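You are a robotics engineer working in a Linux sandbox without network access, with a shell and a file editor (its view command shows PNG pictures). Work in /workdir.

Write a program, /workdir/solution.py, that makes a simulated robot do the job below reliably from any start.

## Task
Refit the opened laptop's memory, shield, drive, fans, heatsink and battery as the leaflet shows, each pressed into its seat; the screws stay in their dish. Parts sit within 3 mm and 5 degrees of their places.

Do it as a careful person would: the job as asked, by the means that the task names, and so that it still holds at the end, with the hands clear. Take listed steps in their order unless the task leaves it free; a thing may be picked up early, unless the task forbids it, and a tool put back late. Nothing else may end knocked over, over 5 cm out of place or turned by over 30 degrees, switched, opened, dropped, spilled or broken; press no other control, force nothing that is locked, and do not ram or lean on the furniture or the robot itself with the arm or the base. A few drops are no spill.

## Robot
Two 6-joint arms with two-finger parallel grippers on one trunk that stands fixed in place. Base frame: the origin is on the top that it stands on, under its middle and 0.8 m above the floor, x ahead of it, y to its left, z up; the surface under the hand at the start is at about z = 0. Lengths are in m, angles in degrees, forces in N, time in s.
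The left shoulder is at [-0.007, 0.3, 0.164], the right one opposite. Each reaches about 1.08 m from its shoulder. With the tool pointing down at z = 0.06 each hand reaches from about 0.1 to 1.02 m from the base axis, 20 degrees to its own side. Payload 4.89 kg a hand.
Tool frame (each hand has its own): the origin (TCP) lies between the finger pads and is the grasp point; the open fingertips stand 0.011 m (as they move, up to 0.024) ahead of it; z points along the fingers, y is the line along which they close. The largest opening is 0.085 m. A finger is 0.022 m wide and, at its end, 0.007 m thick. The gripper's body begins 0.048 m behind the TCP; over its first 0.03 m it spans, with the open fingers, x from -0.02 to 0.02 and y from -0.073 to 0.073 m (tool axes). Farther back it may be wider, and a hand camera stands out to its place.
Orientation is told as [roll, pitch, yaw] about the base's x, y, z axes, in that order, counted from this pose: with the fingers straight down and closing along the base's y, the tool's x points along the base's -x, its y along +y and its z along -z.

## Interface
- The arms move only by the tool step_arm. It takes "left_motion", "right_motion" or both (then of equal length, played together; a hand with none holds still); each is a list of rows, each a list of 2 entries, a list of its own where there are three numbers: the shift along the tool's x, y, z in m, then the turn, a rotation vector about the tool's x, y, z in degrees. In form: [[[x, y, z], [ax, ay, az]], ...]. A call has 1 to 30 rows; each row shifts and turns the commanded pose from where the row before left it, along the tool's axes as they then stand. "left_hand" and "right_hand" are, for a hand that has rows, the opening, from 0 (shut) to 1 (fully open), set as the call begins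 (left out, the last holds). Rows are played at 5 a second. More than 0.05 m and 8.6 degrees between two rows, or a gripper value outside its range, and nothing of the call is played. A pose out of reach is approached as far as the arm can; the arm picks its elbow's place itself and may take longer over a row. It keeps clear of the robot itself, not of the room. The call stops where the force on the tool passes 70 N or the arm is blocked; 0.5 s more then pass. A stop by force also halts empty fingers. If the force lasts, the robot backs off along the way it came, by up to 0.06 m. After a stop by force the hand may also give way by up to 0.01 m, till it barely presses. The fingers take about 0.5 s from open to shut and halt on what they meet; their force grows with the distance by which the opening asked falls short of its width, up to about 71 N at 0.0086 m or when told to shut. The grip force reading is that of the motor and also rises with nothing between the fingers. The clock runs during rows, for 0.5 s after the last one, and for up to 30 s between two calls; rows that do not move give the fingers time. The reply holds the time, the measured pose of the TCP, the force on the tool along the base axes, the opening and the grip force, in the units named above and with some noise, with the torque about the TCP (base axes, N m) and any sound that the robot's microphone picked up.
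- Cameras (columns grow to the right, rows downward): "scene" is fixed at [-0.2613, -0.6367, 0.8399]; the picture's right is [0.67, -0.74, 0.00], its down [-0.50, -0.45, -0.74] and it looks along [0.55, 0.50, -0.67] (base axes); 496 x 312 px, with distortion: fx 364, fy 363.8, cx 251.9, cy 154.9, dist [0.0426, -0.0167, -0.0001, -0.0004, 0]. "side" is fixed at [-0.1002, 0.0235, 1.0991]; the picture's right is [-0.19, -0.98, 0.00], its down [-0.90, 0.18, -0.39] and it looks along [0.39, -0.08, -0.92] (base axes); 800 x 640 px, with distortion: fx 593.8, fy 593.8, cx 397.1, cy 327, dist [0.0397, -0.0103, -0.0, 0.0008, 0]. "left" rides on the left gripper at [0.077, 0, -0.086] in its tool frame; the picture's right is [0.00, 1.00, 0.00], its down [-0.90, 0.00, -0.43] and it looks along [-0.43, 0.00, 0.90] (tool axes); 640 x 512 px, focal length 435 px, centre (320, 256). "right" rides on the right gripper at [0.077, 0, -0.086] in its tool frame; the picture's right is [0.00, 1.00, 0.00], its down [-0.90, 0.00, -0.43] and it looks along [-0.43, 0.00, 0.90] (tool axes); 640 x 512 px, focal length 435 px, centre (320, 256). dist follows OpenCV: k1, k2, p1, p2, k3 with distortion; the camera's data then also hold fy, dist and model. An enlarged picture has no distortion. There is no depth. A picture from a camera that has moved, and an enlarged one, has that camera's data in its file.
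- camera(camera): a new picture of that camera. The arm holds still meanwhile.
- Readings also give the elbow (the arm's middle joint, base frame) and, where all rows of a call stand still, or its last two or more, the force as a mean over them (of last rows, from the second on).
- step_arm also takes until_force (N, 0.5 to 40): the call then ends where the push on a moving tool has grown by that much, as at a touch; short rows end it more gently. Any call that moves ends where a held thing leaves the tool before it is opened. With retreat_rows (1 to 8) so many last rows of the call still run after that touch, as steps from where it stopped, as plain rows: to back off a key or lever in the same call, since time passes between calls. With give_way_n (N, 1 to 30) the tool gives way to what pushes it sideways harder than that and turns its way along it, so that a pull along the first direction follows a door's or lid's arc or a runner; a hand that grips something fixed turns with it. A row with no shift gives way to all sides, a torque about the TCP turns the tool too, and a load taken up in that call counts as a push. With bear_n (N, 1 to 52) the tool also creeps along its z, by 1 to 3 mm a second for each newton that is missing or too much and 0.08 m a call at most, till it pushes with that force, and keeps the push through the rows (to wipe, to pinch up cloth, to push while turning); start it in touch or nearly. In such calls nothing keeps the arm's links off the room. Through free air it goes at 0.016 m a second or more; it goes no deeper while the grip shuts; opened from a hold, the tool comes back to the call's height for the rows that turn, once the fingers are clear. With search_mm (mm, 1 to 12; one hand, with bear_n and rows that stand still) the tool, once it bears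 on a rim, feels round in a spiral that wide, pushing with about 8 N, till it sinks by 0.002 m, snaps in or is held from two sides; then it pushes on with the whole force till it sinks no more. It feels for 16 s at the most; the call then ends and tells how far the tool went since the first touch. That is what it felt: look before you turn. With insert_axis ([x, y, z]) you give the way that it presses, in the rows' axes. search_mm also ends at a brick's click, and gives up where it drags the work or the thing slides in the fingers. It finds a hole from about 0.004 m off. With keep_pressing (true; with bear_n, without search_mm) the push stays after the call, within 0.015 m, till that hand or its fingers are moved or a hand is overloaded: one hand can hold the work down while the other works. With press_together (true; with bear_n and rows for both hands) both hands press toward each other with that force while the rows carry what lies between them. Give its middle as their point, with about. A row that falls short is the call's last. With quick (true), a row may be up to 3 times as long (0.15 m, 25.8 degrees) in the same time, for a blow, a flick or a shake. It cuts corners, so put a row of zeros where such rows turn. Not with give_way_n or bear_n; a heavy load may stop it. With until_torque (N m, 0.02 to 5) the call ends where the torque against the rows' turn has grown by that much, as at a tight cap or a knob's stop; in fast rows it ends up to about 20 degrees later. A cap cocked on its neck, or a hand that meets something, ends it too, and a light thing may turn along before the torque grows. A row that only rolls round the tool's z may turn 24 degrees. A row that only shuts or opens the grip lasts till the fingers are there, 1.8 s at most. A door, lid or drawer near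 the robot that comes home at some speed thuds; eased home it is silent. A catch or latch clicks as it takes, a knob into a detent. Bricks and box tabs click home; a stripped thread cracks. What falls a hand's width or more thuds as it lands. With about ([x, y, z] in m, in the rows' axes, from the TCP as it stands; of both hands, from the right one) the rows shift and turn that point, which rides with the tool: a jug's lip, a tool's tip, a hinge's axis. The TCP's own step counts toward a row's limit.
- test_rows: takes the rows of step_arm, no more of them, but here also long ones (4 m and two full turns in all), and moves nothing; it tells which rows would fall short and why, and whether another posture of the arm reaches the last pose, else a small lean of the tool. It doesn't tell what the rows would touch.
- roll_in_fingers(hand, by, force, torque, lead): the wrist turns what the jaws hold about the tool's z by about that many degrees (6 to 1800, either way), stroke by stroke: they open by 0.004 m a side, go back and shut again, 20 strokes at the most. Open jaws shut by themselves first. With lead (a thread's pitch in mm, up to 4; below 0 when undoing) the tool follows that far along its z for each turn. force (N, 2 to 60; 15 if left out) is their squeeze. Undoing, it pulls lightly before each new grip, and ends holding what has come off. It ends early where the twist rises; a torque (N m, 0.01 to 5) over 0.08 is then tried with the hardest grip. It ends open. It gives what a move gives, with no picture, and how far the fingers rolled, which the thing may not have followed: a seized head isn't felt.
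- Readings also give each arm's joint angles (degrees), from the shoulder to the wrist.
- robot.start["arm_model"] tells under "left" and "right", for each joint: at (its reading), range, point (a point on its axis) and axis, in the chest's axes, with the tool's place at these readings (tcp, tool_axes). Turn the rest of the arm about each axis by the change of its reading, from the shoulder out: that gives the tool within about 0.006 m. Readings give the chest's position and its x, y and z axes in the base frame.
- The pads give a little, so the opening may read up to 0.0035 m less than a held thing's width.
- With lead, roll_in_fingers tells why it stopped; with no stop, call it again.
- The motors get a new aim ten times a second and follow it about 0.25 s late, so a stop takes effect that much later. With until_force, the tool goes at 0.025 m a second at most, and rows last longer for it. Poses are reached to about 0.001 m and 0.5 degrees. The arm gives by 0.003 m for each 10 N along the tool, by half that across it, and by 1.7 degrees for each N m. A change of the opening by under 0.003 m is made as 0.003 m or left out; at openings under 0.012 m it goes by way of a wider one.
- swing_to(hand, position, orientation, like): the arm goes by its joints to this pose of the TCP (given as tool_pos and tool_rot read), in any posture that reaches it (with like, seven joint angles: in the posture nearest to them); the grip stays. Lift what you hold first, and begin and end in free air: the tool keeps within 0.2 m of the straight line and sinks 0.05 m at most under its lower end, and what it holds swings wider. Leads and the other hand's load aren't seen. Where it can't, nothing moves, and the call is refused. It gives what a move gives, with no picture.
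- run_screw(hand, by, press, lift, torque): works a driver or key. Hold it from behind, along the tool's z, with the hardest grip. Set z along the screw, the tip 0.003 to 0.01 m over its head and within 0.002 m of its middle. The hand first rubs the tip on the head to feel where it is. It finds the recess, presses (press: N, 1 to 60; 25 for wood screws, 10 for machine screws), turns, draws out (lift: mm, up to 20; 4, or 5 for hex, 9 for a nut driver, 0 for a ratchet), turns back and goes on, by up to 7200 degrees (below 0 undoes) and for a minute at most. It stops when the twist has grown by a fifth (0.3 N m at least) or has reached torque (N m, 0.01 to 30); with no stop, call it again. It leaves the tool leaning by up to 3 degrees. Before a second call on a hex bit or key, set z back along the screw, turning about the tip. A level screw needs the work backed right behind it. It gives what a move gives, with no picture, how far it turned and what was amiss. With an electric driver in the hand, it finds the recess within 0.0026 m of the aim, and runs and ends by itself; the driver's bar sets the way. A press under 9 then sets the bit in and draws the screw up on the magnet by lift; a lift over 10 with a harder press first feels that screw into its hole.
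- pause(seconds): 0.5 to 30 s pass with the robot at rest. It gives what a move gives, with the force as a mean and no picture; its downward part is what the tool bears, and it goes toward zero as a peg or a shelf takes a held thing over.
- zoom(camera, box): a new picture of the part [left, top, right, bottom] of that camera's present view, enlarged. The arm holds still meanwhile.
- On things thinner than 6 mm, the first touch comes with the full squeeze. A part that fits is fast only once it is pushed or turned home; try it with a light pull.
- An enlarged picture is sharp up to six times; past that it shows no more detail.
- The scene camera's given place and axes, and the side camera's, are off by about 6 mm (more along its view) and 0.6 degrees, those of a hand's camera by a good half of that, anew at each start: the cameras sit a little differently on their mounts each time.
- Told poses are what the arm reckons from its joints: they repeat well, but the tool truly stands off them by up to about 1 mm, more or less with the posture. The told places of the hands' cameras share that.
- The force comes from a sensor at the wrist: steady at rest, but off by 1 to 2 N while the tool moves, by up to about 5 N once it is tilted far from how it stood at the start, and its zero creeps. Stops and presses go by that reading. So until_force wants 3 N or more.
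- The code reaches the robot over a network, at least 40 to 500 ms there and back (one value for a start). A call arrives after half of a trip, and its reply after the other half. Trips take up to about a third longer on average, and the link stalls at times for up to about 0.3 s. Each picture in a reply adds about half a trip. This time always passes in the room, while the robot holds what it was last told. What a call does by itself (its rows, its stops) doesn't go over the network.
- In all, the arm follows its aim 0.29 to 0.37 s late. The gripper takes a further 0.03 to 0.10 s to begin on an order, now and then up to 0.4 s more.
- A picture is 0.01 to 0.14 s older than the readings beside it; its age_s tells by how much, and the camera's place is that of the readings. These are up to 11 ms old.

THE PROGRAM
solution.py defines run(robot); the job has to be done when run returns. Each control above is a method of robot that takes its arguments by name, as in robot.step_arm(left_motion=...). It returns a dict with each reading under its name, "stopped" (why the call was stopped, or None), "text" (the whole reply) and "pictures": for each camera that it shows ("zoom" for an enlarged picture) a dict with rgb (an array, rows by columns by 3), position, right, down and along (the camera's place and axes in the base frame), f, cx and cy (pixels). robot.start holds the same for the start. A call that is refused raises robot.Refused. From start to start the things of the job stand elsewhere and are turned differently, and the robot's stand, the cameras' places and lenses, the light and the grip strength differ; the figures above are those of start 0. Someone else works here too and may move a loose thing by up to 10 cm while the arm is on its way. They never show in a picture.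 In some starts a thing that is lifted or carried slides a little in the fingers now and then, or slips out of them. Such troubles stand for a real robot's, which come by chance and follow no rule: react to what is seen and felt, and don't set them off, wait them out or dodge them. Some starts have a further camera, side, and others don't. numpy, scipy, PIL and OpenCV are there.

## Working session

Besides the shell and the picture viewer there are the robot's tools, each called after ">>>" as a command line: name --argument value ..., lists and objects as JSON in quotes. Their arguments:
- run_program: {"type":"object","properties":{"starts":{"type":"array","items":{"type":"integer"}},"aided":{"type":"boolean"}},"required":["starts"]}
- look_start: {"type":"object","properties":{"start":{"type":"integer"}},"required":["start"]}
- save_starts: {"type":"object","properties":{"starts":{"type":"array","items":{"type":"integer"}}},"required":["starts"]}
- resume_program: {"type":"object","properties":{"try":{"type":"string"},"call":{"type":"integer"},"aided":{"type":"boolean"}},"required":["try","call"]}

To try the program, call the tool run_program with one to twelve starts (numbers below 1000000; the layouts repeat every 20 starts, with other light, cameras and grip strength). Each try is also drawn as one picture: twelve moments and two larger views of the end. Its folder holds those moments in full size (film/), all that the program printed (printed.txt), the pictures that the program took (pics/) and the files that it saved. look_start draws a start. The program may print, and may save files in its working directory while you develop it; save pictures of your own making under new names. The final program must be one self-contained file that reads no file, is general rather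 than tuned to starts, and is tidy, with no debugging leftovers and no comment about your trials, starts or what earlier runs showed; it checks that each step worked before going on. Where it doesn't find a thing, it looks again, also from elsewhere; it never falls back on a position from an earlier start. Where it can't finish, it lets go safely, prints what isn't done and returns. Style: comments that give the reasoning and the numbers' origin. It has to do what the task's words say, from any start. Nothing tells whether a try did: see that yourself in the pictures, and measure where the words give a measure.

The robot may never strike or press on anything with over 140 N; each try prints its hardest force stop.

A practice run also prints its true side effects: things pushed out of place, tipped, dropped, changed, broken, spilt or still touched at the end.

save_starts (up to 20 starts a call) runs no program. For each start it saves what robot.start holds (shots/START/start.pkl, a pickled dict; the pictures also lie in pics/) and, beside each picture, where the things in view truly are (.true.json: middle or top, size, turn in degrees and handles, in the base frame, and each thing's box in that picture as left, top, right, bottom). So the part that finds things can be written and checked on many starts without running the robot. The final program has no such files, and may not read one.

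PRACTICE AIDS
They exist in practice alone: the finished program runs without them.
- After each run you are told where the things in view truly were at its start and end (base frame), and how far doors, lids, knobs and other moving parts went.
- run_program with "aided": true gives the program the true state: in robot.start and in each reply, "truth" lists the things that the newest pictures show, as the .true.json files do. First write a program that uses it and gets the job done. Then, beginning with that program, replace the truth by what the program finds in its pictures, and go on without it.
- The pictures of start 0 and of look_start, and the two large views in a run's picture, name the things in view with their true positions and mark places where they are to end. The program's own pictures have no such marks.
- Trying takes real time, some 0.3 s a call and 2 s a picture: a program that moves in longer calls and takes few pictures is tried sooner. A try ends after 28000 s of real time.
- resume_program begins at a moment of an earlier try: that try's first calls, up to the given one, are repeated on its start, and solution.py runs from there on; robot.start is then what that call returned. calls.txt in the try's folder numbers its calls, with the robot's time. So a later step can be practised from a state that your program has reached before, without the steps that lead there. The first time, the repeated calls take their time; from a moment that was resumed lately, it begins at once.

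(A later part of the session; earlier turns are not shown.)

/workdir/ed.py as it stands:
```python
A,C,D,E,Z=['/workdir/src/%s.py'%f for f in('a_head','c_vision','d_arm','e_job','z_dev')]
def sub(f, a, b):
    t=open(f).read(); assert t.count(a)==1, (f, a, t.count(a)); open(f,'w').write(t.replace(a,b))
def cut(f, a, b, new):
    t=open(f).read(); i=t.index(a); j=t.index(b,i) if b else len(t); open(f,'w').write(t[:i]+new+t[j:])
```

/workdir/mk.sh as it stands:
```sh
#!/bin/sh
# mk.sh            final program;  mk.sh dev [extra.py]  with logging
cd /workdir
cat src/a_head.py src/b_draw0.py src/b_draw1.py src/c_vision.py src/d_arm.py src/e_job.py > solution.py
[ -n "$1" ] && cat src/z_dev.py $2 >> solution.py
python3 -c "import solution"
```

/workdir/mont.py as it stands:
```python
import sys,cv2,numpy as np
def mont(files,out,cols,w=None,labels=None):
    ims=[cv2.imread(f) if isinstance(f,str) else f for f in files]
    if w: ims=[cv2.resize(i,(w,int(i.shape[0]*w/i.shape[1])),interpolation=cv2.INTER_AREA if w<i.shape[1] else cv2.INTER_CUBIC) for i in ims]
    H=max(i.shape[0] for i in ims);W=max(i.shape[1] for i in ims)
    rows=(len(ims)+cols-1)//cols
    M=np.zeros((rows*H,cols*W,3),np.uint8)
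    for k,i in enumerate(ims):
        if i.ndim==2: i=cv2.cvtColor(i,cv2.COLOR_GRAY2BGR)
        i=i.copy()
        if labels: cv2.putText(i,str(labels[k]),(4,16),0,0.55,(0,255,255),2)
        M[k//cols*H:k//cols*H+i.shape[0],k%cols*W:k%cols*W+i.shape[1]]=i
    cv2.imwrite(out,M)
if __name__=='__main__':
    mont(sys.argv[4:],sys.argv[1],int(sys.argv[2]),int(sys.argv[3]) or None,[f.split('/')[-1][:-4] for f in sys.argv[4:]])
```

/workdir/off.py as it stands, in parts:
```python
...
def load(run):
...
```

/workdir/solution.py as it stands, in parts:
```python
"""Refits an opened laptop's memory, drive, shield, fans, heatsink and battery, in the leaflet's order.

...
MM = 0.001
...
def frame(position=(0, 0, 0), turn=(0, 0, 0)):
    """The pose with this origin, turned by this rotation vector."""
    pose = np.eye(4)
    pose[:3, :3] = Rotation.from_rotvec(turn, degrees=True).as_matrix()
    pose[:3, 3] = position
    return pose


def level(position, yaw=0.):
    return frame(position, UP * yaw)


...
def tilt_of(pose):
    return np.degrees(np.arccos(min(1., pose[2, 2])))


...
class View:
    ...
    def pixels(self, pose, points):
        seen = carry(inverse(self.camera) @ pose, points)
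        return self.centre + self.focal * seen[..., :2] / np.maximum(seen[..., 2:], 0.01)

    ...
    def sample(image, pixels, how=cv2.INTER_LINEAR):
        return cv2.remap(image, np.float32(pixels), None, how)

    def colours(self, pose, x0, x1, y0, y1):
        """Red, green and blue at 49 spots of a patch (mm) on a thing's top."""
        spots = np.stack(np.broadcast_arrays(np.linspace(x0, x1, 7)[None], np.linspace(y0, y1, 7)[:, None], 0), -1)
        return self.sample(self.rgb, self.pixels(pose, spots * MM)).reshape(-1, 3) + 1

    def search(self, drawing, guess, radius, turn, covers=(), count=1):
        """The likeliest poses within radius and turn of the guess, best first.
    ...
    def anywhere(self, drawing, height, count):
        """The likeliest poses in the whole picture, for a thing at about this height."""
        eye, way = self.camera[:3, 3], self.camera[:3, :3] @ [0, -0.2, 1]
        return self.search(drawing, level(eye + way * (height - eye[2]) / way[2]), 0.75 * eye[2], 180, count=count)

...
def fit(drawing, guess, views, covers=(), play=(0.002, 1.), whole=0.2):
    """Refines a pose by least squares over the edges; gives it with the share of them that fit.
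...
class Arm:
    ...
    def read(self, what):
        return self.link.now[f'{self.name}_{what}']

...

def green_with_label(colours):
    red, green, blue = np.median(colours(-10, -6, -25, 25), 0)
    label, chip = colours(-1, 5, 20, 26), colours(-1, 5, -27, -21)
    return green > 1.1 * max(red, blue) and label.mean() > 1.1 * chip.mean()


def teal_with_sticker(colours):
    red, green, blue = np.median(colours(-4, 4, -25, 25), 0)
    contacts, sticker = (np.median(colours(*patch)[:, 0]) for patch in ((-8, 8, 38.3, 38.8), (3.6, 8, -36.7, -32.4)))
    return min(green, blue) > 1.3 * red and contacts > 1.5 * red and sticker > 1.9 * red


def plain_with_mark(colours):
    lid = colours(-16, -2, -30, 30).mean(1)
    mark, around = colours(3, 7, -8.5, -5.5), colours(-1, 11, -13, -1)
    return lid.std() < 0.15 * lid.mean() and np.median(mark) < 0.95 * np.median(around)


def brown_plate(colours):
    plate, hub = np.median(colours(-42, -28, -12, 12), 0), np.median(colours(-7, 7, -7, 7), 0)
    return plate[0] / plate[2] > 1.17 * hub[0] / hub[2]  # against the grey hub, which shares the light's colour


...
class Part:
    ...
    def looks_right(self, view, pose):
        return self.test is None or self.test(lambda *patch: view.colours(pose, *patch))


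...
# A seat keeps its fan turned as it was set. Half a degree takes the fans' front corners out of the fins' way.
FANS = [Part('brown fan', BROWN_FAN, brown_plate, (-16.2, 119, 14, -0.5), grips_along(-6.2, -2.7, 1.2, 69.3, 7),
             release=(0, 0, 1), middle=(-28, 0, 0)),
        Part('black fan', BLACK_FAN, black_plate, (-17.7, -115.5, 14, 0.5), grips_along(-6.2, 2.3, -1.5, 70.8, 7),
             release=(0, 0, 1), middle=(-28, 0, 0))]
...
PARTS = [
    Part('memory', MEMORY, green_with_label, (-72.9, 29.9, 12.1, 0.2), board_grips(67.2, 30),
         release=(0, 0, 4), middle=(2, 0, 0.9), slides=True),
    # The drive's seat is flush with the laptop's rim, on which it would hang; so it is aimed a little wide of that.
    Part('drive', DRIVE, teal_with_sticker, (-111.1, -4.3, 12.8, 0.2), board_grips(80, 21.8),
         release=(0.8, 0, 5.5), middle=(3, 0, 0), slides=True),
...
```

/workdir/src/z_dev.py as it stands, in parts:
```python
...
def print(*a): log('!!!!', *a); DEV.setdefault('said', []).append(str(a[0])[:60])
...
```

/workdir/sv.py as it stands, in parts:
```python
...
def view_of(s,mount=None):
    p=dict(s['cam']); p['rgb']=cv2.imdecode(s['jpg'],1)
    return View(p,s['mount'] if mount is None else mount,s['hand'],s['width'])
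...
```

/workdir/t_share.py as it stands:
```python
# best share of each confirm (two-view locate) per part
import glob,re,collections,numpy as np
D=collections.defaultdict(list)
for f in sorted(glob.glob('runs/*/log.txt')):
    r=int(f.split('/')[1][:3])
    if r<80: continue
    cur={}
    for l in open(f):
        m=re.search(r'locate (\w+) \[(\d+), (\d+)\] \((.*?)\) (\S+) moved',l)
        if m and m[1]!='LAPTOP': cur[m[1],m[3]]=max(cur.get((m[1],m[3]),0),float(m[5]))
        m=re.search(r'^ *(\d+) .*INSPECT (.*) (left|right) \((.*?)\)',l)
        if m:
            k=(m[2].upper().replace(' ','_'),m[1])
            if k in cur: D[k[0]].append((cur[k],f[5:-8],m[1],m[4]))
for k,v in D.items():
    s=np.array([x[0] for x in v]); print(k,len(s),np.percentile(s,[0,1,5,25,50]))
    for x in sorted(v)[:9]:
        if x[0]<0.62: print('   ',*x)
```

```bash
cd /workdir && cat sv.py | head -40; cat dv.py | head -20; python3 t_share.py; ls -d runs/*/ | sed 's/runs.//;s/_start.*//' | uniq -c | awk '$1>=6{printf "%s:%s ",$2,$1}'
```

```text
# show views of a run with their fits:  sv.py run n1 n2 ... [-c crop] [-k scale]
import sys,pickle,glob,cv2,numpy as np
import dv
from dv import *
def load(run):
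    r=str(run).split('_'); d=glob.glob('/workdir/runs/%03d_start%s'%(int(r[0]),r[1] if r[1:] else '*'))[0]; return pickle.load(open(d+'/shots.pkl','rb'))
def view_of(s,mount=None):
    p=dict(s['cam']); p['rgb']=cv2.imdecode(s['jpg'],1)
    return View(p,s['mount'] if mount is None else mount,s['hand'],s['width'])
if __name__=='__main__':
    a=sys.argv[1:]; raw='-r' in a; crop='-c' in a; k=2
    if '-k' in a: k=float(a[a.index('-k')+1]); del a[a.index('-k'):a.index('-k')+2]
    a=[x for x in a if x[0]!='-']; S=load(a[0]); ims=[]
    for n in map(int,a[1:]):
        s=S[n]; v=view_of(s); im=cv2.resize(np.uint8(255*(cv2.imdecode(s['jpg'],1)/255)**0.75),None,fx=k,fy=k,interpolation=cv2.INTER_CUBIC)[...,::-1].copy()
        if not raw:
            for f in s['fits']:
                im=overlay(v,getattr(dv,f['name']),f['pose'],k,[(getattr(dv,d),T) for d,T in f['covers']],im)
        ims.append(im)
    mont(ims,'v/a.png',min(len(ims),2 if len(ims)<5 else 3),None,a[1:])
import pickle,sys,time,glob,os
import numpy as np
np.set_printoptions(precision=3, suppress=True, linewidth=170)
for f in ('a_head','b_draw0','b_draw1','c_vision'):
    if os.path.exists('/workdir/src/%s.py'%f): exec(compile(open('/workdir/src/%s.py'%f).read(),f,'exec'))
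from mont import mont
def attitude(yaw, lean=0., roll=0.):
    return Rotation.from_euler('xyz', [roll, lean, yaw], degrees=True).as_matrix() * [-1, 1, -1]
def toolof(p):
    ax=np.stack([p['right'],p['down'],p['along']],1)
    C=np.array([[0,1,0],[-0.903,0,-0.43],[-0.43,0,0.903]]).T
    R=Rotation.from_matrix(ax@C.T).as_matrix(); T=np.eye(4); T[:3,:3]=R; T[:3,3]=p['position']-R@[0.077,0,-0.086]
    return T@np.diag([-1.,1,-1,1])
def mkview(p, mount=None, width=None, hand=None):
    if width is None:
        r=p.get('reading') or {}
        width=r.get((hand or 'left')+'_grip_width',0.085)
    return View(p, np.eye(4) if mount is None else mount, toolof(p), width)
def overlay(view, drawing, pose, k=2, covers=(), im=None, crop=False):
    if im is None:
HEATSINK 979 [0.49 0.52 0.55 0.59 0.62]
    0.49 103_start2 441 -0.73 0.64 3.74 | -0.61 0.17 0.31
    0.5 089_start14 680 4.04 0.39 2.70 | -0.81 0.13 0.74
    0.5 094_start18 443 -0.04 0.29 3.77 | -0.32 -0.42 0.02
    0.51 090_start18 530 -0.15 0.12 3.93 | -0.23 0.03 -0.20
    0.51 094_start18 462 -0.62 0.18 3.43 | -0.22 -0.90 -0.06
    0.51 103_start2 604 -0.81 0.25 3.81 | -0.61 0.09 0.80
    0.52 090_start18 392 0.26 -0.66 1.71 | 0.24 -0.62 -1.37
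    0.52 090_start18 491 0.05 0.09 3.53 | -0.33 -0.28 0.57
    0.52 090_start18 736 0.20 -0.21 2.79 | -0.59 -0.89 -0.08
MEMORY 201 [0.46 0.47 0.48 0.73 0.79]
    0.46 089_start2 42 1.63 267.05 -0.90 | 18.59 -1.09 -0.15
    0.46 089_start3 325 -10.96 223.88 -10.49 | 2.63 0.56 178.86
    0.47 089_start1 43 -1.56 232.68 -4.42 | 0.21 1.22 -1.48
    0.47 089_start3 183 1.95 223.22 -9.33 | 4.03 0.04 178.43
    0.47 089_start3 272 -10.80 223.82 -10.16 | 3.10 1.16 178.73
    0.47 089_start3 360 -12.30 224.23 -9.89 | 2.84 -0.48 178.53
    0.47 089_start3 59 4.44 217.72 -9.94 | -3.63 -0.32 -179.85
    0.48 089_start3 171 2.10 223.19 -9.54 | 3.75 -0.64 178.58
    0.48 089_start3 194 -17.62 223.67 -9.73 | 3.39 -1.07 178.35
DRIVE 251 [0.45  0.48  0.715 0.79  0.87 ]
    0.45 098_start42 114 163.41 303.97 -5.84 | 25.71 25.56 -88.38
    0.48 098_start42 103 165.65 305.82 -11.04 | 0.29 -0.07 -91.06
    0.48 098_start42 127 162.92 305.90 -5.85 | 1.13 1.01 -90.99
    0.48 098_start42 140 161.79 305.22 -2.66 | 19.64 18.93 -89.39
    0.48 098_start42 189 158.02 304.51 0.08 | 1.38 0.16 -91.10
    0.5 098_start42 159 159.86 308.79 13.08 | -0.32 -0.13 -90.99
    0.51 098_start42 174 156.49 305.19 5.83 | 0.38 1.35 -91.76
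    0.55 098_start48 314 8.14 30.47 2.92 | 2.71 -1.90 -0.80
    0.58 083_start28 377 -0.28 -0.77 3.27 | -0.07 0.22 -0.27
SHIELD 125 [0.76   0.7624 0.82   0.87   0.89  ]
BROWN_FAN 368 [0.46   0.7001 0.74   0.77   0.81  ]
    0.46 089_start7 342 -50.16 364.83 7.20 | 15.35 -2.60 -1.70
BLACK_FAN 356 [0.71   0.7355 0.77   0.83   0.86  ]
BATTERY 124 [0.49   0.5    0.5215 0.6    0.68  ]
    0.49 089_start12 792 70.82 -135.00 -1.47 | 1.08 10.71 0.03
    0.5 083_start38 718 -0.27 0.78 4.83 | 0.82 -0.63 -0.14
    0.5 098_start40 568 -0.18 0.36 1.45 | -0.19 0.17 -0.17
    0.51 083_start30 640 -0.06 0.13 1.60 | -0.32 -0.33 0.23
    0.51 089_start12 767 67.04 -136.69 1.16 | 3.53 9.82 1.43
    0.51 098_start46 554 -0.07 0.99 3.03 | -0.19 -5.49 -0.44
    0.52 089_start12 776 66.66 -136.55 2.35 | 3.86 10.64 1.68
    0.53 089_start0 1059 -0.37 0.51 5.07 | 0.78 -3.69 0.46
    0.53 089_start0 794 -0.25 0.11 2.58 | 0.22 -0.35 0.37
031:12 083:12 089:12 090:8 092:8 094:8 097:8 098:12 103:10 111:12 112:12 113:12 
```

```bash
cd /workdir && cat > t_conf.py <<'EOF'
# collect the accepted two-view finds of the dev runs
import glob,re,pickle,numpy as np,sv,sys
from solution import *
BY={p.name:p for p in PARTS}; out=[]
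for f in sorted(glob.glob('runs/*/log.txt')):
    r=int(f.split('/')[1][:3])
    if r<80: continue
    want=[(m[1],m[2]) for m in re.finditer(r'^ *(\d+) .*INSPECT (.*) (left|right) \(',open(f).read(),re.M) if m[2]!='heatsink']
    if not want: continue
    try: S=pickle.load(open(f[:-7]+'shots.pkl','rb'))
    except Exception: continue
    for n,name in want:
        n=int(n)
        if n not in S: continue
        fs=[x for x in S[n]['fits'] if x['name']==name.upper().replace(' ','_') and len(x['views'])==2 and x['views'][1]==n]
        if not fs: continue
        x=max(fs,key=lambda x:x['share'])
        out.append(dict(run=f[5:-8],n=n,part=name,pose=x['pose'],share=x['share'],shots=[{k:v for k,v in S[i].items() if k!='fits'} for i in x['views']]))
pickle.dump(out,open('/tmp/conf.pkl','wb')); print(len(out))
EOF
python3 t_conf.py && cat > t_crop.py <<'EOF'
import pickle,sv,sys
from solution import *
BY={p.name:p for p in PARTS}
def crop(v,part,pose,k=2.5):
    hx,hy=abs(part.drawing.outline[:,:2]).max(0)*1000+6
    g=np.stack(np.broadcast_arrays(np.arange(hx,-hx,-1/k)[:,None],np.arange(hy,-hy,-1/k)[None],0),-1)*MM
    return np.uint8(255*(v.sample(v.rgb,v.pixels(pose,g))/255)**0.8)[...,::-1].copy()
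def sheet(ims,cols,f='v/a.png'):
    while len(ims)%cols: ims.append(ims[0]*0)
    cv2.imwrite(f,np.vstack([np.hstack(ims[i:i+cols]) for i in range(0,len(ims),cols)]))
if __name__=='__main__':
    D=pickle.load(open('/tmp/conf.pkl','rb')); ims=[]
    for name,cnt in (('memory',40),('drive',16),('shield',8),('brown fan',4),('black fan',4)):
        L=sorted([d for d in D if d['part']==name],key=lambda d:d['share']); print(name,len(L),[round(float(d['share']),2) for d in L[:60]])
        L=L[:cnt] if name!='memory' else [d for d in L if d['share']<0.55][::3]+[d for d in L if d['share']>=0.55][:12]
        for d in L:
            im=np.hstack([cv2.resize(crop(sv.view_of(s),BY[name],d['pose']),(200,110)) for s in d['shots']])
            cv2.putText(im,'%s %d %.2f t%.0f'%(d['run'],d['n'],d['share'],tilt_of(d['pose'])),(2,12),0,0.45,(0,255,255),1); ims.append(im)
    sheet(ims,4)
EOF
python3 t_crop.py
```

```text
1330
memory 165 [0.46, 0.47, 0.47, 0.47, 0.47, 0.47, 0.48, 0.48, 0.48, 0.48, 0.48, 0.49, 0.49, 0.49, 0.49, 0.49, 0.49, 0.49, 0.49, 0.49, 0.49, 0.49, 0.49, 0.49, 0.49, 0.49, 0.49, 0.49, 0.5, 0.5, 0.5, 0.5, 0.64, 0.66, 0.68, 0.68, 0.69, 0.69, 0.71, 0.71, 0.71, 0.72, 0.72, 0.72, 0.73, 0.73, 0.73, 0.73, 0.73, 0.73, 0.74, 0.74, 0.75, 0.75, 0.75, 0.75, 0.75, 0.75, 0.75, 0.75]
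drive 239 [0.45, 0.48, 0.48, 0.48, 0.48, 0.5, 0.51, 0.55, 0.58, 0.63, 0.67, 0.69, 0.71, 0.72, 0.73, 0.73, 0.73, 0.73, 0.73, 0.73, 0.73, 0.73, 0.74, 0.74, 0.74, 0.74, 0.74, 0.74, 0.74, 0.75, 0.75, 0.75, 0.75, 0.75, 0.75, 0.75, 0.75, 0.75, 0.75, 0.76, 0.76, 0.76, 0.76, 0.76, 0.77, 0.77, 0.77, 0.77, 0.77, 0.77, 0.78, 0.78, 0.78, 0.78, 0.78, 0.78, 0.78, 0.78, 0.78, 0.78]
shield 116 [0.76, 0.77, 0.79, 0.8, 0.82, 0.83, 0.83, 0.83, 0.83, 0.84, 0.84, 0.84, 0.84, 0.85, 0.85, 0.85, 0.85, 0.85, 0.86, 0.86, 0.86, 0.87, 0.87, 0.87, 0.87, 0.87, 0.87, 0.87, 0.87, 0.87, 0.87, 0.88, 0.88, 0.88, 0.88, 0.88, 0.88, 0.88, 0.88, 0.88, 0.88, 0.88, 0.88, 0.88, 0.88, 0.89, 0.89, 0.89, 0.89, 0.89, 0.89, 0.89, 0.89, 0.89, 0.89, 0.89, 0.9, 0.9, 0.9, 0.9]
brown fan 343 [0.46, 0.65, 0.66, 0.68, 0.71, 0.71, 0.72, 0.72, 0.73, 0.73, 0.73, 0.73, 0.73, 0.73, 0.73, 0.73, 0.73, 0.74, 0.74, 0.74, 0.74, 0.74, 0.74, 0.74, 0.74, 0.74, 0.74, 0.74, 0.74, 0.74, 0.74, 0.75, 0.75, 0.75, 0.75, 0.75, 0.75, 0.75, 0.75, 0.75, 0.75, 0.76, 0.76, 0.76, 0.76, 0.76, 0.76, 0.76, 0.76, 0.76, 0.76, 0.76, 0.76, 0.76, 0.76, 0.76, 0.76, 0.76, 0.76, 0.76]
black fan 348 [0.72, 0.73, 0.74, 0.74, 0.75, 0.75, 0.75, 0.76, 0.76, 0.76, 0.76, 0.76, 0.76, 0.77, 0.77, 0.77, 0.77, 0.78, 0.78, 0.78, 0.78, 0.78, 0.78, 0.78, 0.78, 0.79, 0.79, 0.79, 0.79, 0.79, 0.79, 0.8, 0.8, 0.8, 0.8, 0.8, 0.8, 0.8, 0.8, 0.8, 0.8, 0.81, 0.81, 0.81, 0.81, 0.81, 0.81, 0.81, 0.81, 0.81, 0.81, 0.81, 0.81, 0.81, 0.81, 0.81, 0.81, 0.81, 0.81, 0.81]
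```

View /workdir/v/a.png

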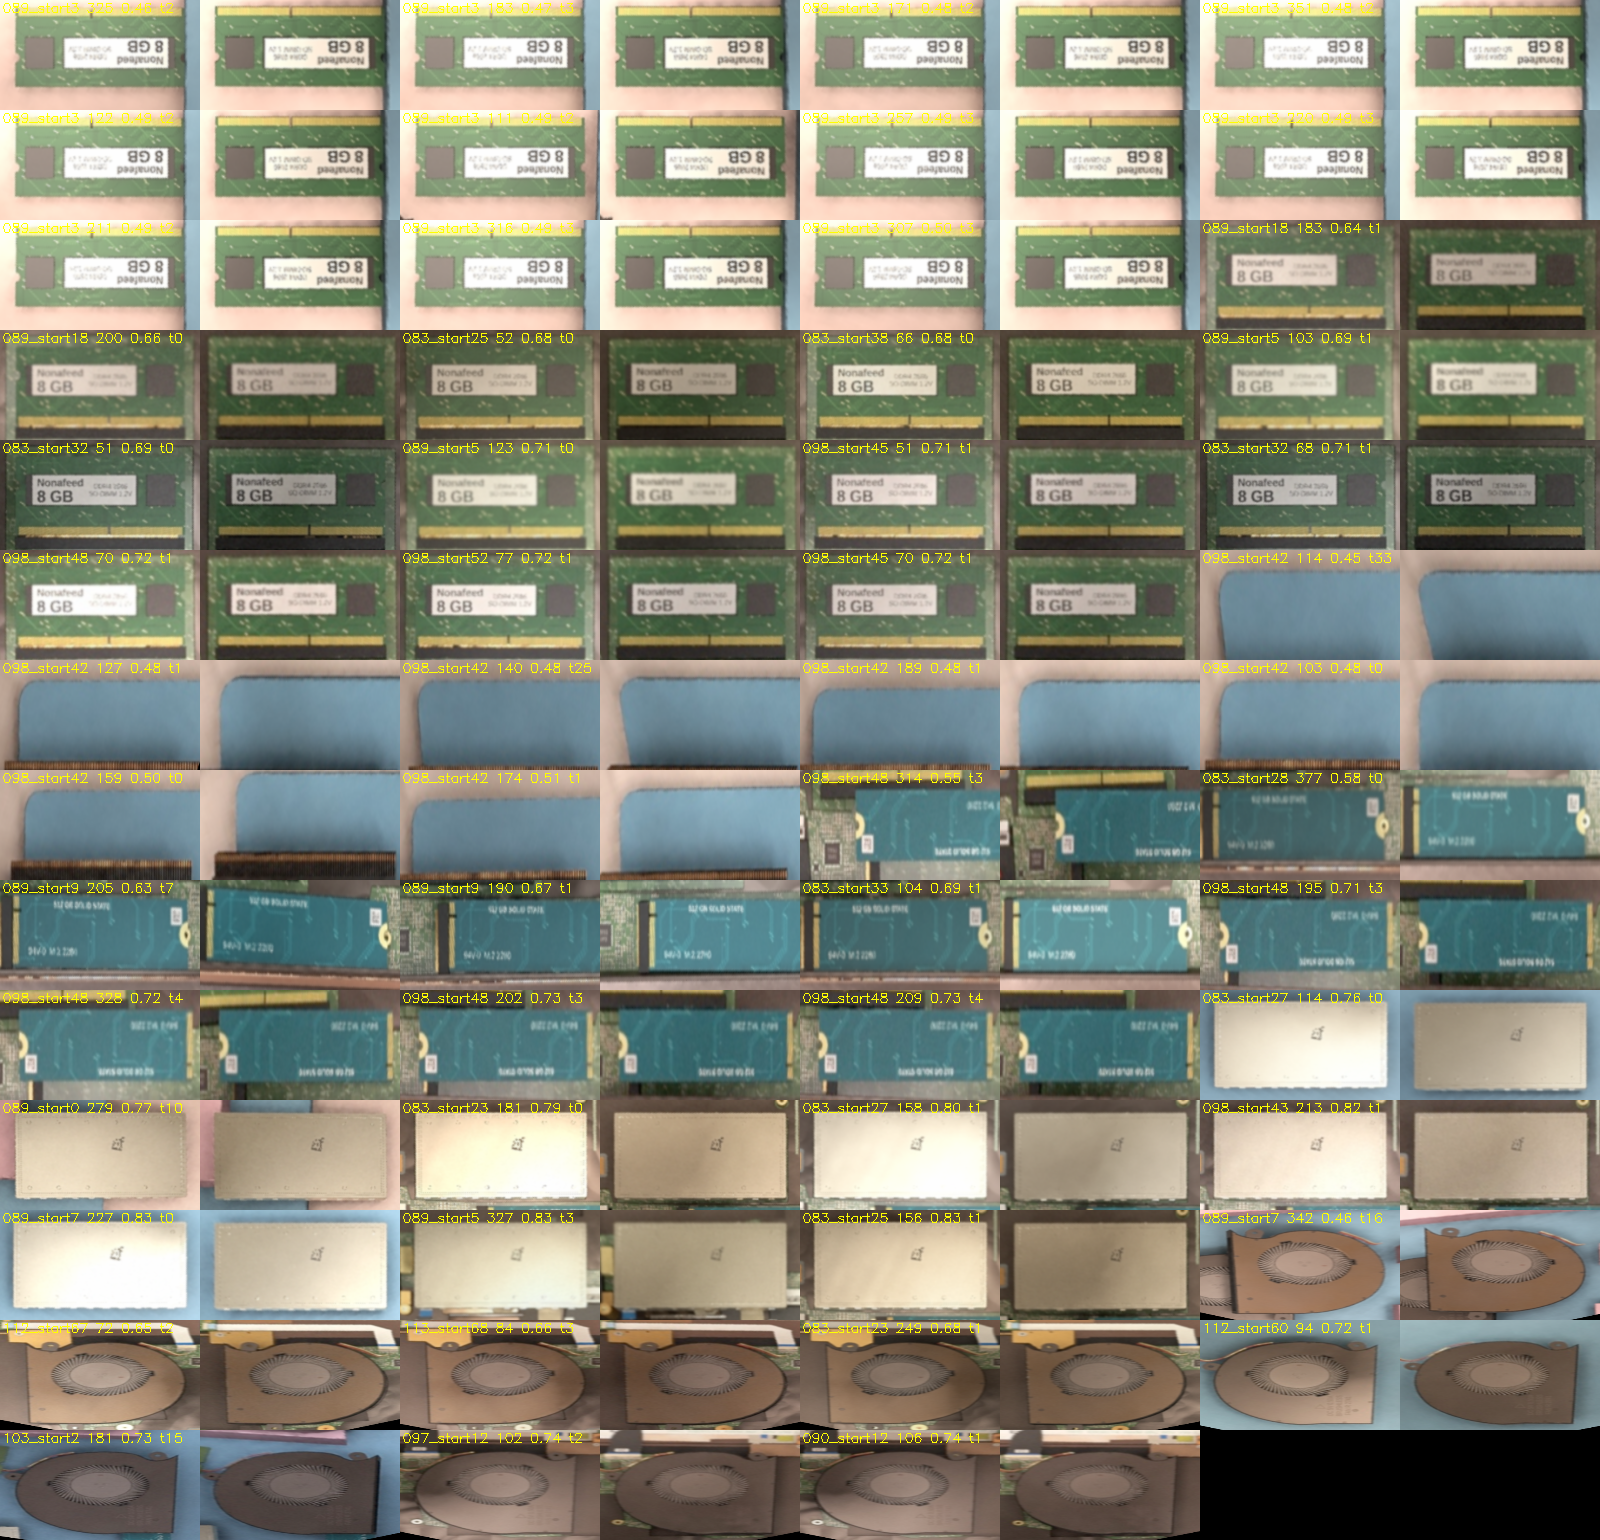

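```bash
cd /workdir && cat > t_mine.py <<'EOF'
import os; os.environ['OMP_NUM_THREADS']='1'; os.environ['OPENBLAS_NUM_THREADS']='1'
import pickle,sv,sys,time,random
from solution import *
import t_crop
cv2.setNumThreads(1)
BY={p.name:p for p in PARTS}
D=pickle.load(open('/tmp/conf.pkl','rb'))
def one(i):
    d=D[i]; vs=[sv.view_of(s) for s in d['shots']]; out=[]
    for name in ('memory','drive','shield'):
        part=BY[name]
        starts=[s@level((0,0,0),t) for s in vs[0].anywhere(part.drawing,0.012,8) for t in (0,180)]
        for s in starts:
            p,sh=fit(part.drawing,s,[vs[0]],play=(0.006,3),whole=0.8)
            if sh<0.4: continue
            p,sh2=fit(part.drawing,p,vs,play=(0.006,3))
            p,sh2=fit(part.drawing,p,vs,play=(0.006,3))
            if sh2>0.42: out.append(dict(i=i,part=name,pose=p,share=sh2,one=sh))
    return out
if __name__=='__main__':
    import multiprocessing as mp
    random.seed(1); idx=[i for i,d in enumerate(D) if not d['run'].startswith(('089_start3','098_start42'))]
    pick=sum((random.sample([i for i in idx if D[i]['part']==n],c) for n,c in (('memory',60),('drive',50),('shield',40),('brown fan',30),('black fan',30),('battery',50))),[])
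    t=time.time()
    with mp.Pool(2) as p: R=sum(p.map(one,pick,4),[])
    pickle.dump(R,open('/tmp/mine.pkl','wb')); print(len(R),time.time()-t)
EOF
timeout 570 python3 t_mine.py
```

```text
(no output)
```

```bash
cd /workdir && (timeout 2400 python3 t_mine.py > /tmp/mine.log 2>&1 &) ; sleep 575; cat /tmp/mine.log
```

```text
(no output)
```

```bash
sleep 300; cat /tmp/mine.log; top -b -n1 | head -12
```

```text
top - 22:39:43 up 1 day,  5:56,  0 users,  load average: 2.11, 2.05, 1.82
Tasks: 86 total, 3 running, 83 sleep, 0 d-sleep, 0 stopped, 0 zombie
%Cpu(s): 97.6 us,  2.4 sy,  0.0 ni,  0.0 id,  0.0 wa,  0.0 hi,  0.0 si,  0.0 st 
MiB Mem :   3984.7 total,   2428.4 free,   1497.2 used,    311.9 buff/cache     
MiB Swap:      0.0 total,      0.0 free,      0.0 used.   2487.5 avail Mem 

  PID USER      PR  NI    VIRT    RES    SHR S  %CPU  %MEM     TIME+ COMMAND
17039 agent     20   0 1377204   1.0g  24064 R 100.0  25.3  14:06.38 python3.13
17038 agent     20   0 1301904 957500  24064 R  96.7  23.5  14:07.09 python3.13
17074 agent     20   0    8484   5596   3340 R   4.8   0.1   0:00.01 top
    1 root      10 -10   66144  14192   9952 S   0.0   0.3   6:25.21 process_a+
    2 root      20   0       0      0      0 S   0.0   0.0   0:00.02 kthreadd
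```

```bash
cd /workdir && awk 'length>120{print FILENAME":"FNR": "$0}' src/a_head.py src/b_draw0.py src/b_draw1.py src/c_vision.py src/d_arm.py src/e_job.py; sleep 200; cat /tmp/mine.log
```

```text
src/b_draw1.py:47:     line([(-9.5, 37.6), (10, 37.6)], 0, BRIGHT), line([(4, -40), (2.9, -37), (0, -35.8), (-2.9, -37), (-4, -40)], 0, BRIGHT)])
src/b_draw1.py:101:     line([(-52, 61.5), (-42, 60.9), (-32, 58.7)], -1.8, BRIGHT), line([(-32, 60.9), (-42, 63.1), (-52, 63.7)], -1.8, BRIGHT),
src/d_arm.py:116:             stopped = self.link.call('step_arm', **{f'{self.name}_motion': rows[first:first + 30]}, **options)['stopped']
src/d_arm.py:195:         if np.linalg.norm((above - self.pose)[:2, 3]) > 0.002 or np.linalg.norm(turn_of(above @ inverse(self.pose))) > 1:
src/d_arm.py:230:         self.follow([self.around(0.3, step) for step in np.linspace(start, bearing, int(abs(bearing - start) / 7) + 2)[1:]])
src/e_job.py:87:         self.slants = [frame(turn=np.multiply(side, turn)) for turn in ((length, 0, 0), (0, breadth, 0)) for side in (-1, 1)]
src/e_job.py:116:     # It comes down 7 mm farther back, is moved against the wall so that it leaves the fan's edge, and sinks to the floor.
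src/e_job.py:117:     tipped(-7, 0.8, 0, 2.5, 1.2), tipped(-7, 0.8, -1, 2.7, 1.2), tipped(-7, 1.5, -1, 2.7, 1.2), tipped(-7, 1.5, -6, 3.8, 1.2),
src/e_job.py:225:         starts = [start @ level((0, 0, 0), turn) for start in view.anywhere(part.drawing, 0.015, 12) for turn in (0, 180)]
src/e_job.py:362:         if np.linalg.norm(self.offset(part, pose)[:3, 3]) < 0.03 and not self.sight_laptop(views, [(part.drawing, pose)]):
src/e_job.py:404:         """Moves the held part to a pose. A jolt may be taken for its loss, so the fingers are asked before giving up."""
src/e_job.py:478:             self.arm.follow([pose for a, b in zip([self.arm.pose] + hands, hands) for pose in between(a, b, 4) + [b, b]])
src/e_job.py:482:         """Puts the heatsink in again without lifting it out: its left fin would hook the fan, and the laptop with it."""
5545 969.3238408565521
```

```bash
cd /workdir && cat > t_mine2.py <<'EOF'
import pickle,sv,t_crop
from solution import *
BY={p.name:p for p in PARTS}
D=pickle.load(open('/tmp/conf.pkl','rb')); R=pickle.load(open('/tmp/mine.pkl','rb'))
out=[]; last=None
def grid(v,pose,part,k=2):
    hx,hy=np.round(abs(part.drawing.outline[:,:2]).max(0)*1000+8)
    g=np.stack(np.broadcast_arrays(np.arange(-hx,hx+.1,1/k)[:,None],np.arange(-hy,hy+.1,1/k)[None],0),-1)*MM
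    return np.uint8(v.sample(v.rgb,v.pixels(pose,g)))
R+= [dict(i=i,part=d['part'],pose=d['pose'],share=d['share'],one=1,conf=True) for i,d in enumerate(D) if d['part'] in('memory','drive','shield')]
R.sort(key=lambda r:r['i'])
for r in R:
    if r['i']!=last: vs=[sv.view_of(s) for s in D[r['i']]['shots']]; last=r['i']
    p=BY[r['part']]
    r['right']=[bool(p.looks_right(v,r['pose'])) for v in vs]; r['grid']=[grid(v,r['pose'],p) for v in vs]; r['run']=D[r['i']]['run']; r['n']=D[r['i']]['n']
pickle.dump(R,open('/tmp/mine2.pkl','wb'))
EOF
python3 t_mine2.py; cat > t_mine3.py <<'EOF'
import pickle,cv2,numpy as np,t_crop
R=pickle.load(open('/tmp/mine2.pkl','rb')); ims=[]
for name in ('memory','drive','shield'):
    L=sorted([r for r in R if r['part']==name and not r.get('conf') and any(r['right'])],key=lambda r:-r['share'])
    print(name,len([r for r in R if r['part']==name]),len(L),np.histogram([r['share'] for r in L],np.arange(0.4,1.01,0.05))[0])
    L=[r for r in L if 0.5<r['share']<0.72]
    for r in L[::max(1,len(L)//32)][:32]:
        im=cv2.resize(r['grid'][int(np.argmax(r['right']))][::-1,::-1,::-1],(200,110)); cv2.putText(im,'%s %.2f'%(r['run'].replace('start',''),r['share']),(2,12),0,0.45,(0,255,255),1); ims.append(im)
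    while len(ims)%8: ims.append(ims[0]*0)
t_crop.sheet(ims,8)
EOF
python3 t_mine3.py
```

```text
memory 501 171 [27 21 17  4  4  2 11 27 24  4 27  3]
drive 2990 86 [ 0  1  2  1  1  1  4 13  8 14 29 12]
shield 2574 132 [10 34 22  4  7  0  0  1  7 20 23  4]
```

View /workdir/v/a.png

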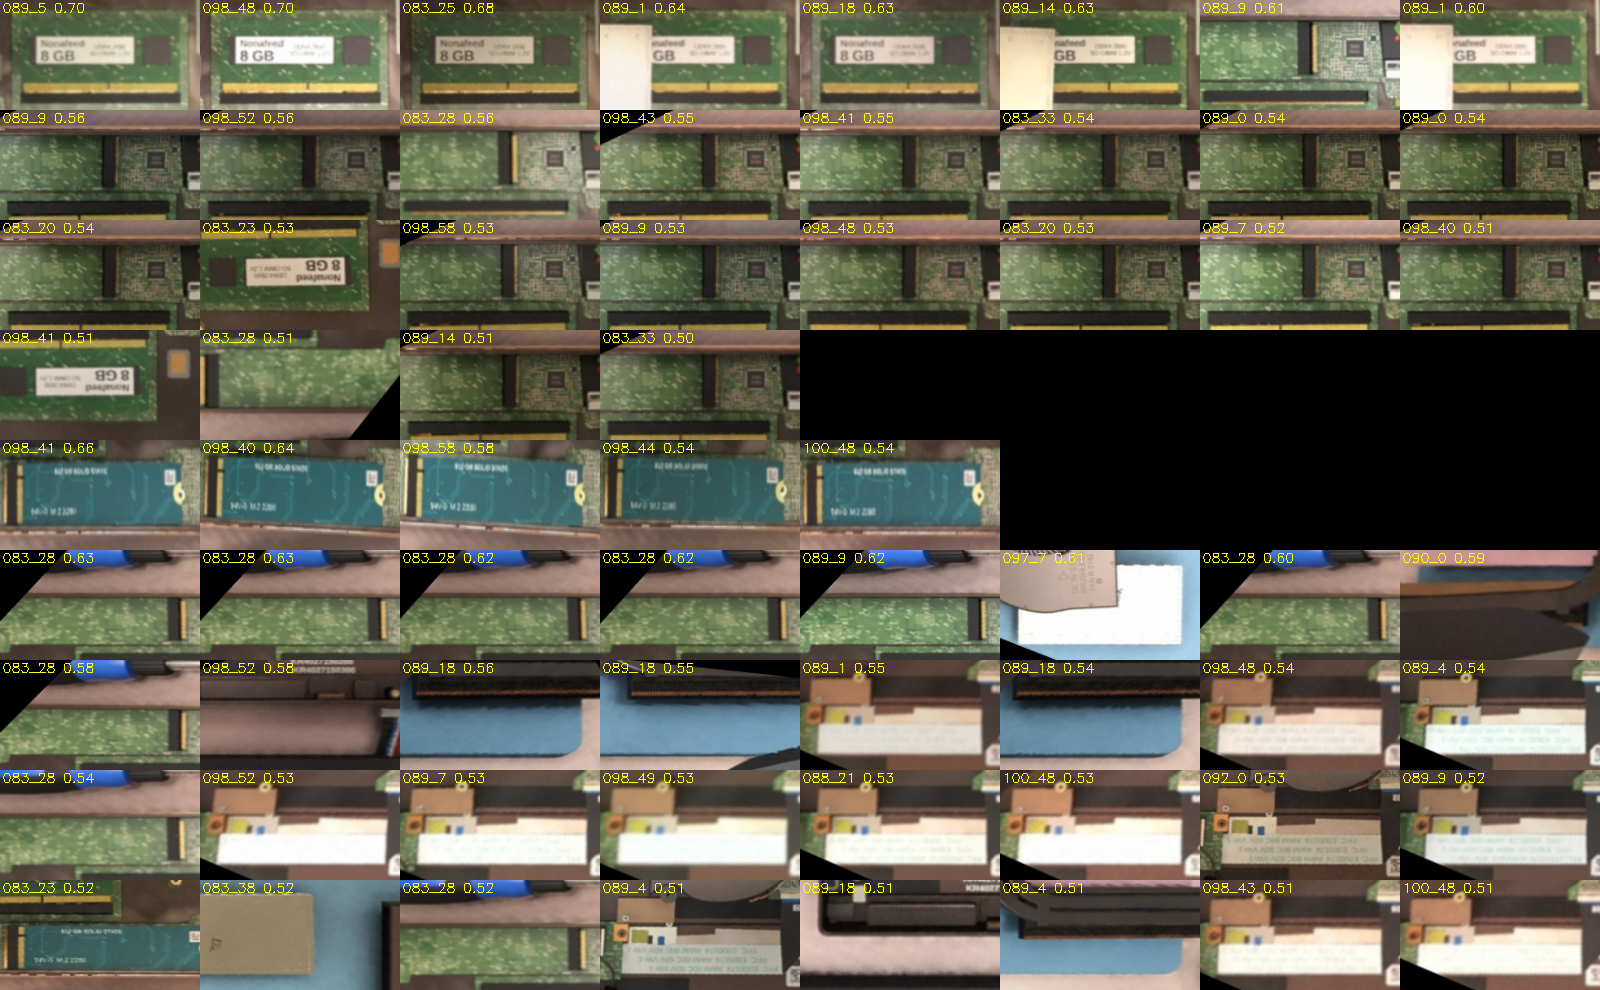

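```bash
cd /workdir && cat > t_mine4.py <<'EOF'
# positives in overviews
import glob,re,pickle,sv
from solution import *
BY={p.name:p for p in PARTS}; out=[]
def grid(v,pose,part,k=2):
    hx,hy=np.round(abs(part.drawing.outline[:,:2]).max(0)*1000+8)
    g=np.stack(np.broadcast_arrays(np.arange(-hx,hx+.1,1/k)[:,None],np.arange(-hy,hy+.1,1/k)[None],0),-1)*MM
    return np.uint8(v.sample(v.rgb,v.pixels(pose,g)))
for f in sorted(glob.glob('runs/*/log.txt')):
    if int(f[5:8])<60: continue
    t=open(f).read(); S=None
    for m in re.finditer(r'spot (memory|drive|shield) (\d+) \((.*?)\)',t):
        x=np.array(m[3].replace('|','').split(),float); pose=frame(x[:3]*MM,x[3:])
        nx=re.compile(r'locate %s \[\d+, \d+\] \((.*?)\) (\S+)'%m[1].upper()).search(t,m.end())
        if not nx: continue
        try: S=S or pickle.load(open(f[:-7]+'shots.pkl','rb'))
        except Exception: break
        n=int(m[2]); s=S[n]
        mounts=[S[k]['mount'] for k in sorted(S) if k<=int(t[t.rfind('\n',0,m.start())+1:].split()[0]) and S[k]['arm']==s['arm']]
        later=[S[k]['mount'] for k in sorted(S) if k>int(t[t.rfind('\n',0,m.start())+1:].split()[0]) and S[k]['arm']==s['arm']]
        best=None
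        for mount in mounts[-1:]+later[:1]:
            v=sv.view_of(s,mount); p,sh=fit(BY[m[1]].drawing,pose,[v],play=(0.006,3),whole=0.8)
            if best is None or sh>best[0]: best=sh,grid(v,p,BY[m[1]])
        out.append(dict(part=m[1],run=f[5:-8],n=n,share=float(nx[2]),one=best[0],grid=[best[1]],wide=True,z=s['hand'][2,3]))
pickle.dump(out,open('/tmp/wide.pkl','wb')); print(len(out))
EOF
python3 t_mine4.py; cat > t_mine5.py <<'EOF'
import pickle,cv2,numpy as np,t_crop
np.set_printoptions(precision=2,suppress=True,linewidth=170)
R=pickle.load(open('/tmp/mine2.pkl','rb')); W=pickle.load(open('/tmp/wide.pkl','rb'))
def col(g):
    g=np.float32(g); hx,hy=(np.array(g.shape[:2])-1)/4
    def f(x0,x1,y0,y1):
        X,Y=np.meshgrid(np.linspace(x0,x1,7),np.linspace(y0,y1,7))
        return cv2.remap(g,np.float32((Y+hy)*2),np.float32((X+hx)*2),cv2.INTER_LINEAR).reshape(-1,3)+1
    return f
def sets(name,good,bad):
    P=[r for r in R if r['part']==name and r.get('conf') and r['share']>good]
    N=[r for r in R if r['part']==name and r['share']<bad]
    return P,[w for w in W if w['part']==name and w['share']>0.7],N
def show(name,feat,good,bad):
    for lab,L in zip(('close','wide','neg'),sets(name,good,bad)):
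        F=np.array([feat(col(g)) for r in L for g in r['grid']]); print(name,lab,len(F)); print(np.percentile(F,[0,2,50,98,100],axis=0).T)
if __name__=='__main__':
    for n in ('memory','drive','shield'): print(n,'wide share',np.percentile([w['one'] for w in W if w['part']==n and w['share']>0.7],[0,5,25,50,100]))
    def mem(c):
        board=np.median(c(-10,-6,-25,25),0); label=np.median(c(-1,5,-10,24),0); chip=np.median(c(-1,5,-27,-21),0); con=np.median(c(-14,-13,-28,28),0)
        return [board[1]/max(board[0],board[2]),label[0]/board[0],label[0]/chip[0],np.median(c(-1,5,20,26)[:,0])/chip[0],con[0]/board[0]]
    show('memory',mem,0.6,0.58)
    def sh(c):
        lid=c(-17,17,-33,33); g=lid.mean(1); m=np.median(lid,0)
        return [np.percentile(g,90)/np.percentile(g,10),m[0]/m[2],m[0]/m[1],np.median(c(3,7,-8.5,-5.5))/np.median(c(-1,11,-13,-1)),
           np.mean(c(3,7,-8.5,-5.5))/min(np.mean(c(3+a,7+a,-8.5+b,-5.5+b)) for a,b in((8,0),(-8,0),(0,8),(0,-8)))]
    show('shield',sh,0.7,0.66)
EOF
python3 t_mine5.py
```

```text
133
memory wide share [0.73 0.82 0.91 0.93 0.96]
drive wide share [0.55 0.8  0.87 0.9  0.96]
shield wide share [0.79 0.83 0.98 0.99 1.  ]
memory close 266
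[[1.16 1.22 1.36 1.57 1.64]
 [1.88 2.26 2.83 3.72 4.  ]
 [1.77 2.03 2.43 3.26 3.47]
 [1.6  1.87 2.23 3.24 3.49]
 [1.97 2.23 2.65 3.26 3.38]]
memory wide 38
[[1.15 1.19 1.29 1.53 1.56]
 [1.8  1.89 2.32 3.24 3.36]
 [1.63 1.75 2.17 3.14 3.23]
 [1.53 1.63 2.07 2.89 2.96]
 [1.81 1.87 2.2  2.9  2.91]]
memory neg 528
[[  0.63   0.71   1.01   1.49   1.56]
 [  0.01   0.42   1.09   3.84 245.5 ]
 [  0.     0.38   1.18 159.66 253.  ]
 [  0.     0.28   1.12 180.88 253.  ]
 [  0.01   0.57   1.15   3.25   4.99]]
shield close 232
[[1.02 1.08 1.38 1.7  1.85]
 [1.   1.05 1.3  1.55 1.66]
 [1.   1.   1.09 1.19 1.23]
 [0.74 0.76 0.83 0.88 0.89]
 [0.79 0.8  0.87 0.93 0.96]]
shield wide 41
[[1.   1.   1.04 1.41 1.44]
 [0.99 1.   1.1  1.31 1.32]
 [0.97 0.98 1.01 1.11 1.11]
 [0.76 0.76 0.83 0.91 0.92]
 [0.77 0.78 0.84 0.91 0.92]]
shield neg 4396
[[  1.     1.09   4.07 222.12 254.4 ]
 [  0.43   0.59   1.29   1.8    3.67]
 [  0.48   0.6    1.12   1.4    2.44]
 [  0.32   0.61   1.     1.58  10.28]
 [  0.58   0.91   1.14  10.47 248.11]]
```

```bash
cd /workdir && python3 - <<'EOF'
from ed import *
cut(E,'def green_with_label','def teal_with','''def green_with_label(colours):
    red, green, blue = np.median(colours(-10, -6, -25, 25), 0)
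    label, chip, contacts = (np.median(colours(*patch)[:, 0])
                             for patch in ((-1, 5, 20, 26), (-1, 5, -27, -21), (-14, -13, -28, 28)))
    return green > 1.07 * max(red, blue) and min(label, contacts) > 1.45 * red and label > 1.3 * chip


''')
cut(E,'def plain_with_mark','def brown_plate','''def plain_with_mark(colours):
    lids = [colours(x, x + 7, -32, 32).mean(1) for x in (-16, -7, 10)]
    mark, *around = (colours(x - 2, x + 2, y - 1.5, y + 1.5).mean()
                     for x, y in ((5, -7), (-3, -7), (13, -7), (5, -15), (5, 1)))
    return all(lid.std() < 0.22 * lid.mean() for lid in lids) and mark < 0.98 * min(around)


''')
EOF
./mk.sh; cat > t_mine6.py <<'EOF'
from t_mine5 import *
from solution import PARTS
BY={p.name:p for p in PARTS}; ims=[]
for name,good,bad in (('memory',0.6,0.6),('drive',0.57,0.56),('shield',0.7,0.7)):
    P,Wd,N=sets(name,good,bad); T=BY[name].test
    ok=lambda r: any(T(col(g)) for g in r['grid'])
    bad=sorted([r for r in N if ok(r)],key=lambda r:-r['share'])
    print(name,'close',sum(map(ok,P)),len(P),'wide',sum(map(ok,Wd)),len(Wd),'neg',len(bad),len(N))
    for r in [r for r in P+Wd if not ok(r)][:8]+bad[:24]:
        im=cv2.resize(r['grid'][0][::-1,::-1,::-1],(200,110)); cv2.putText(im,'%s %.2f'%(r['run'].replace('start',''),r['share']),(2,12),0,0.45,(0,255,255) if ok(r) else (0,0,255),1); ims.append(im)
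    while len(ims)%8: ims.append(ims[0]*0)
t_crop.sheet(ims,8)
show('shield',lambda c:[c(x,x+7,-32,32).mean(1).std()/c(x,x+7,-32,32).mean() for x in(-16,-7,10)],0.7,0.66)
EOF
python3 t_mine6.py
```

```text
memory close 133 133 wide 38 38 neg 16 266
drive close 213 231 wide 41 42 neg 4 1546
shield close 116 116 wide 41 41 neg 6 2254
shield close 232
[[0.01 0.02 0.1  0.21 0.24]
 [0.   0.01 0.09 0.2  0.21]
 [0.02 0.03 0.08 0.18 0.23]]
shield wide 41
[[0.   0.   0.02 0.11 0.12]
 [0.   0.   0.01 0.12 0.12]
 [0.   0.   0.02 0.12 0.12]]
shield neg 4396
[[0.   0.   0.39 1.45 5.1 ]
 [0.   0.01 0.39 1.45 4.75]
 [0.   0.   0.39 1.41 5.27]]
```

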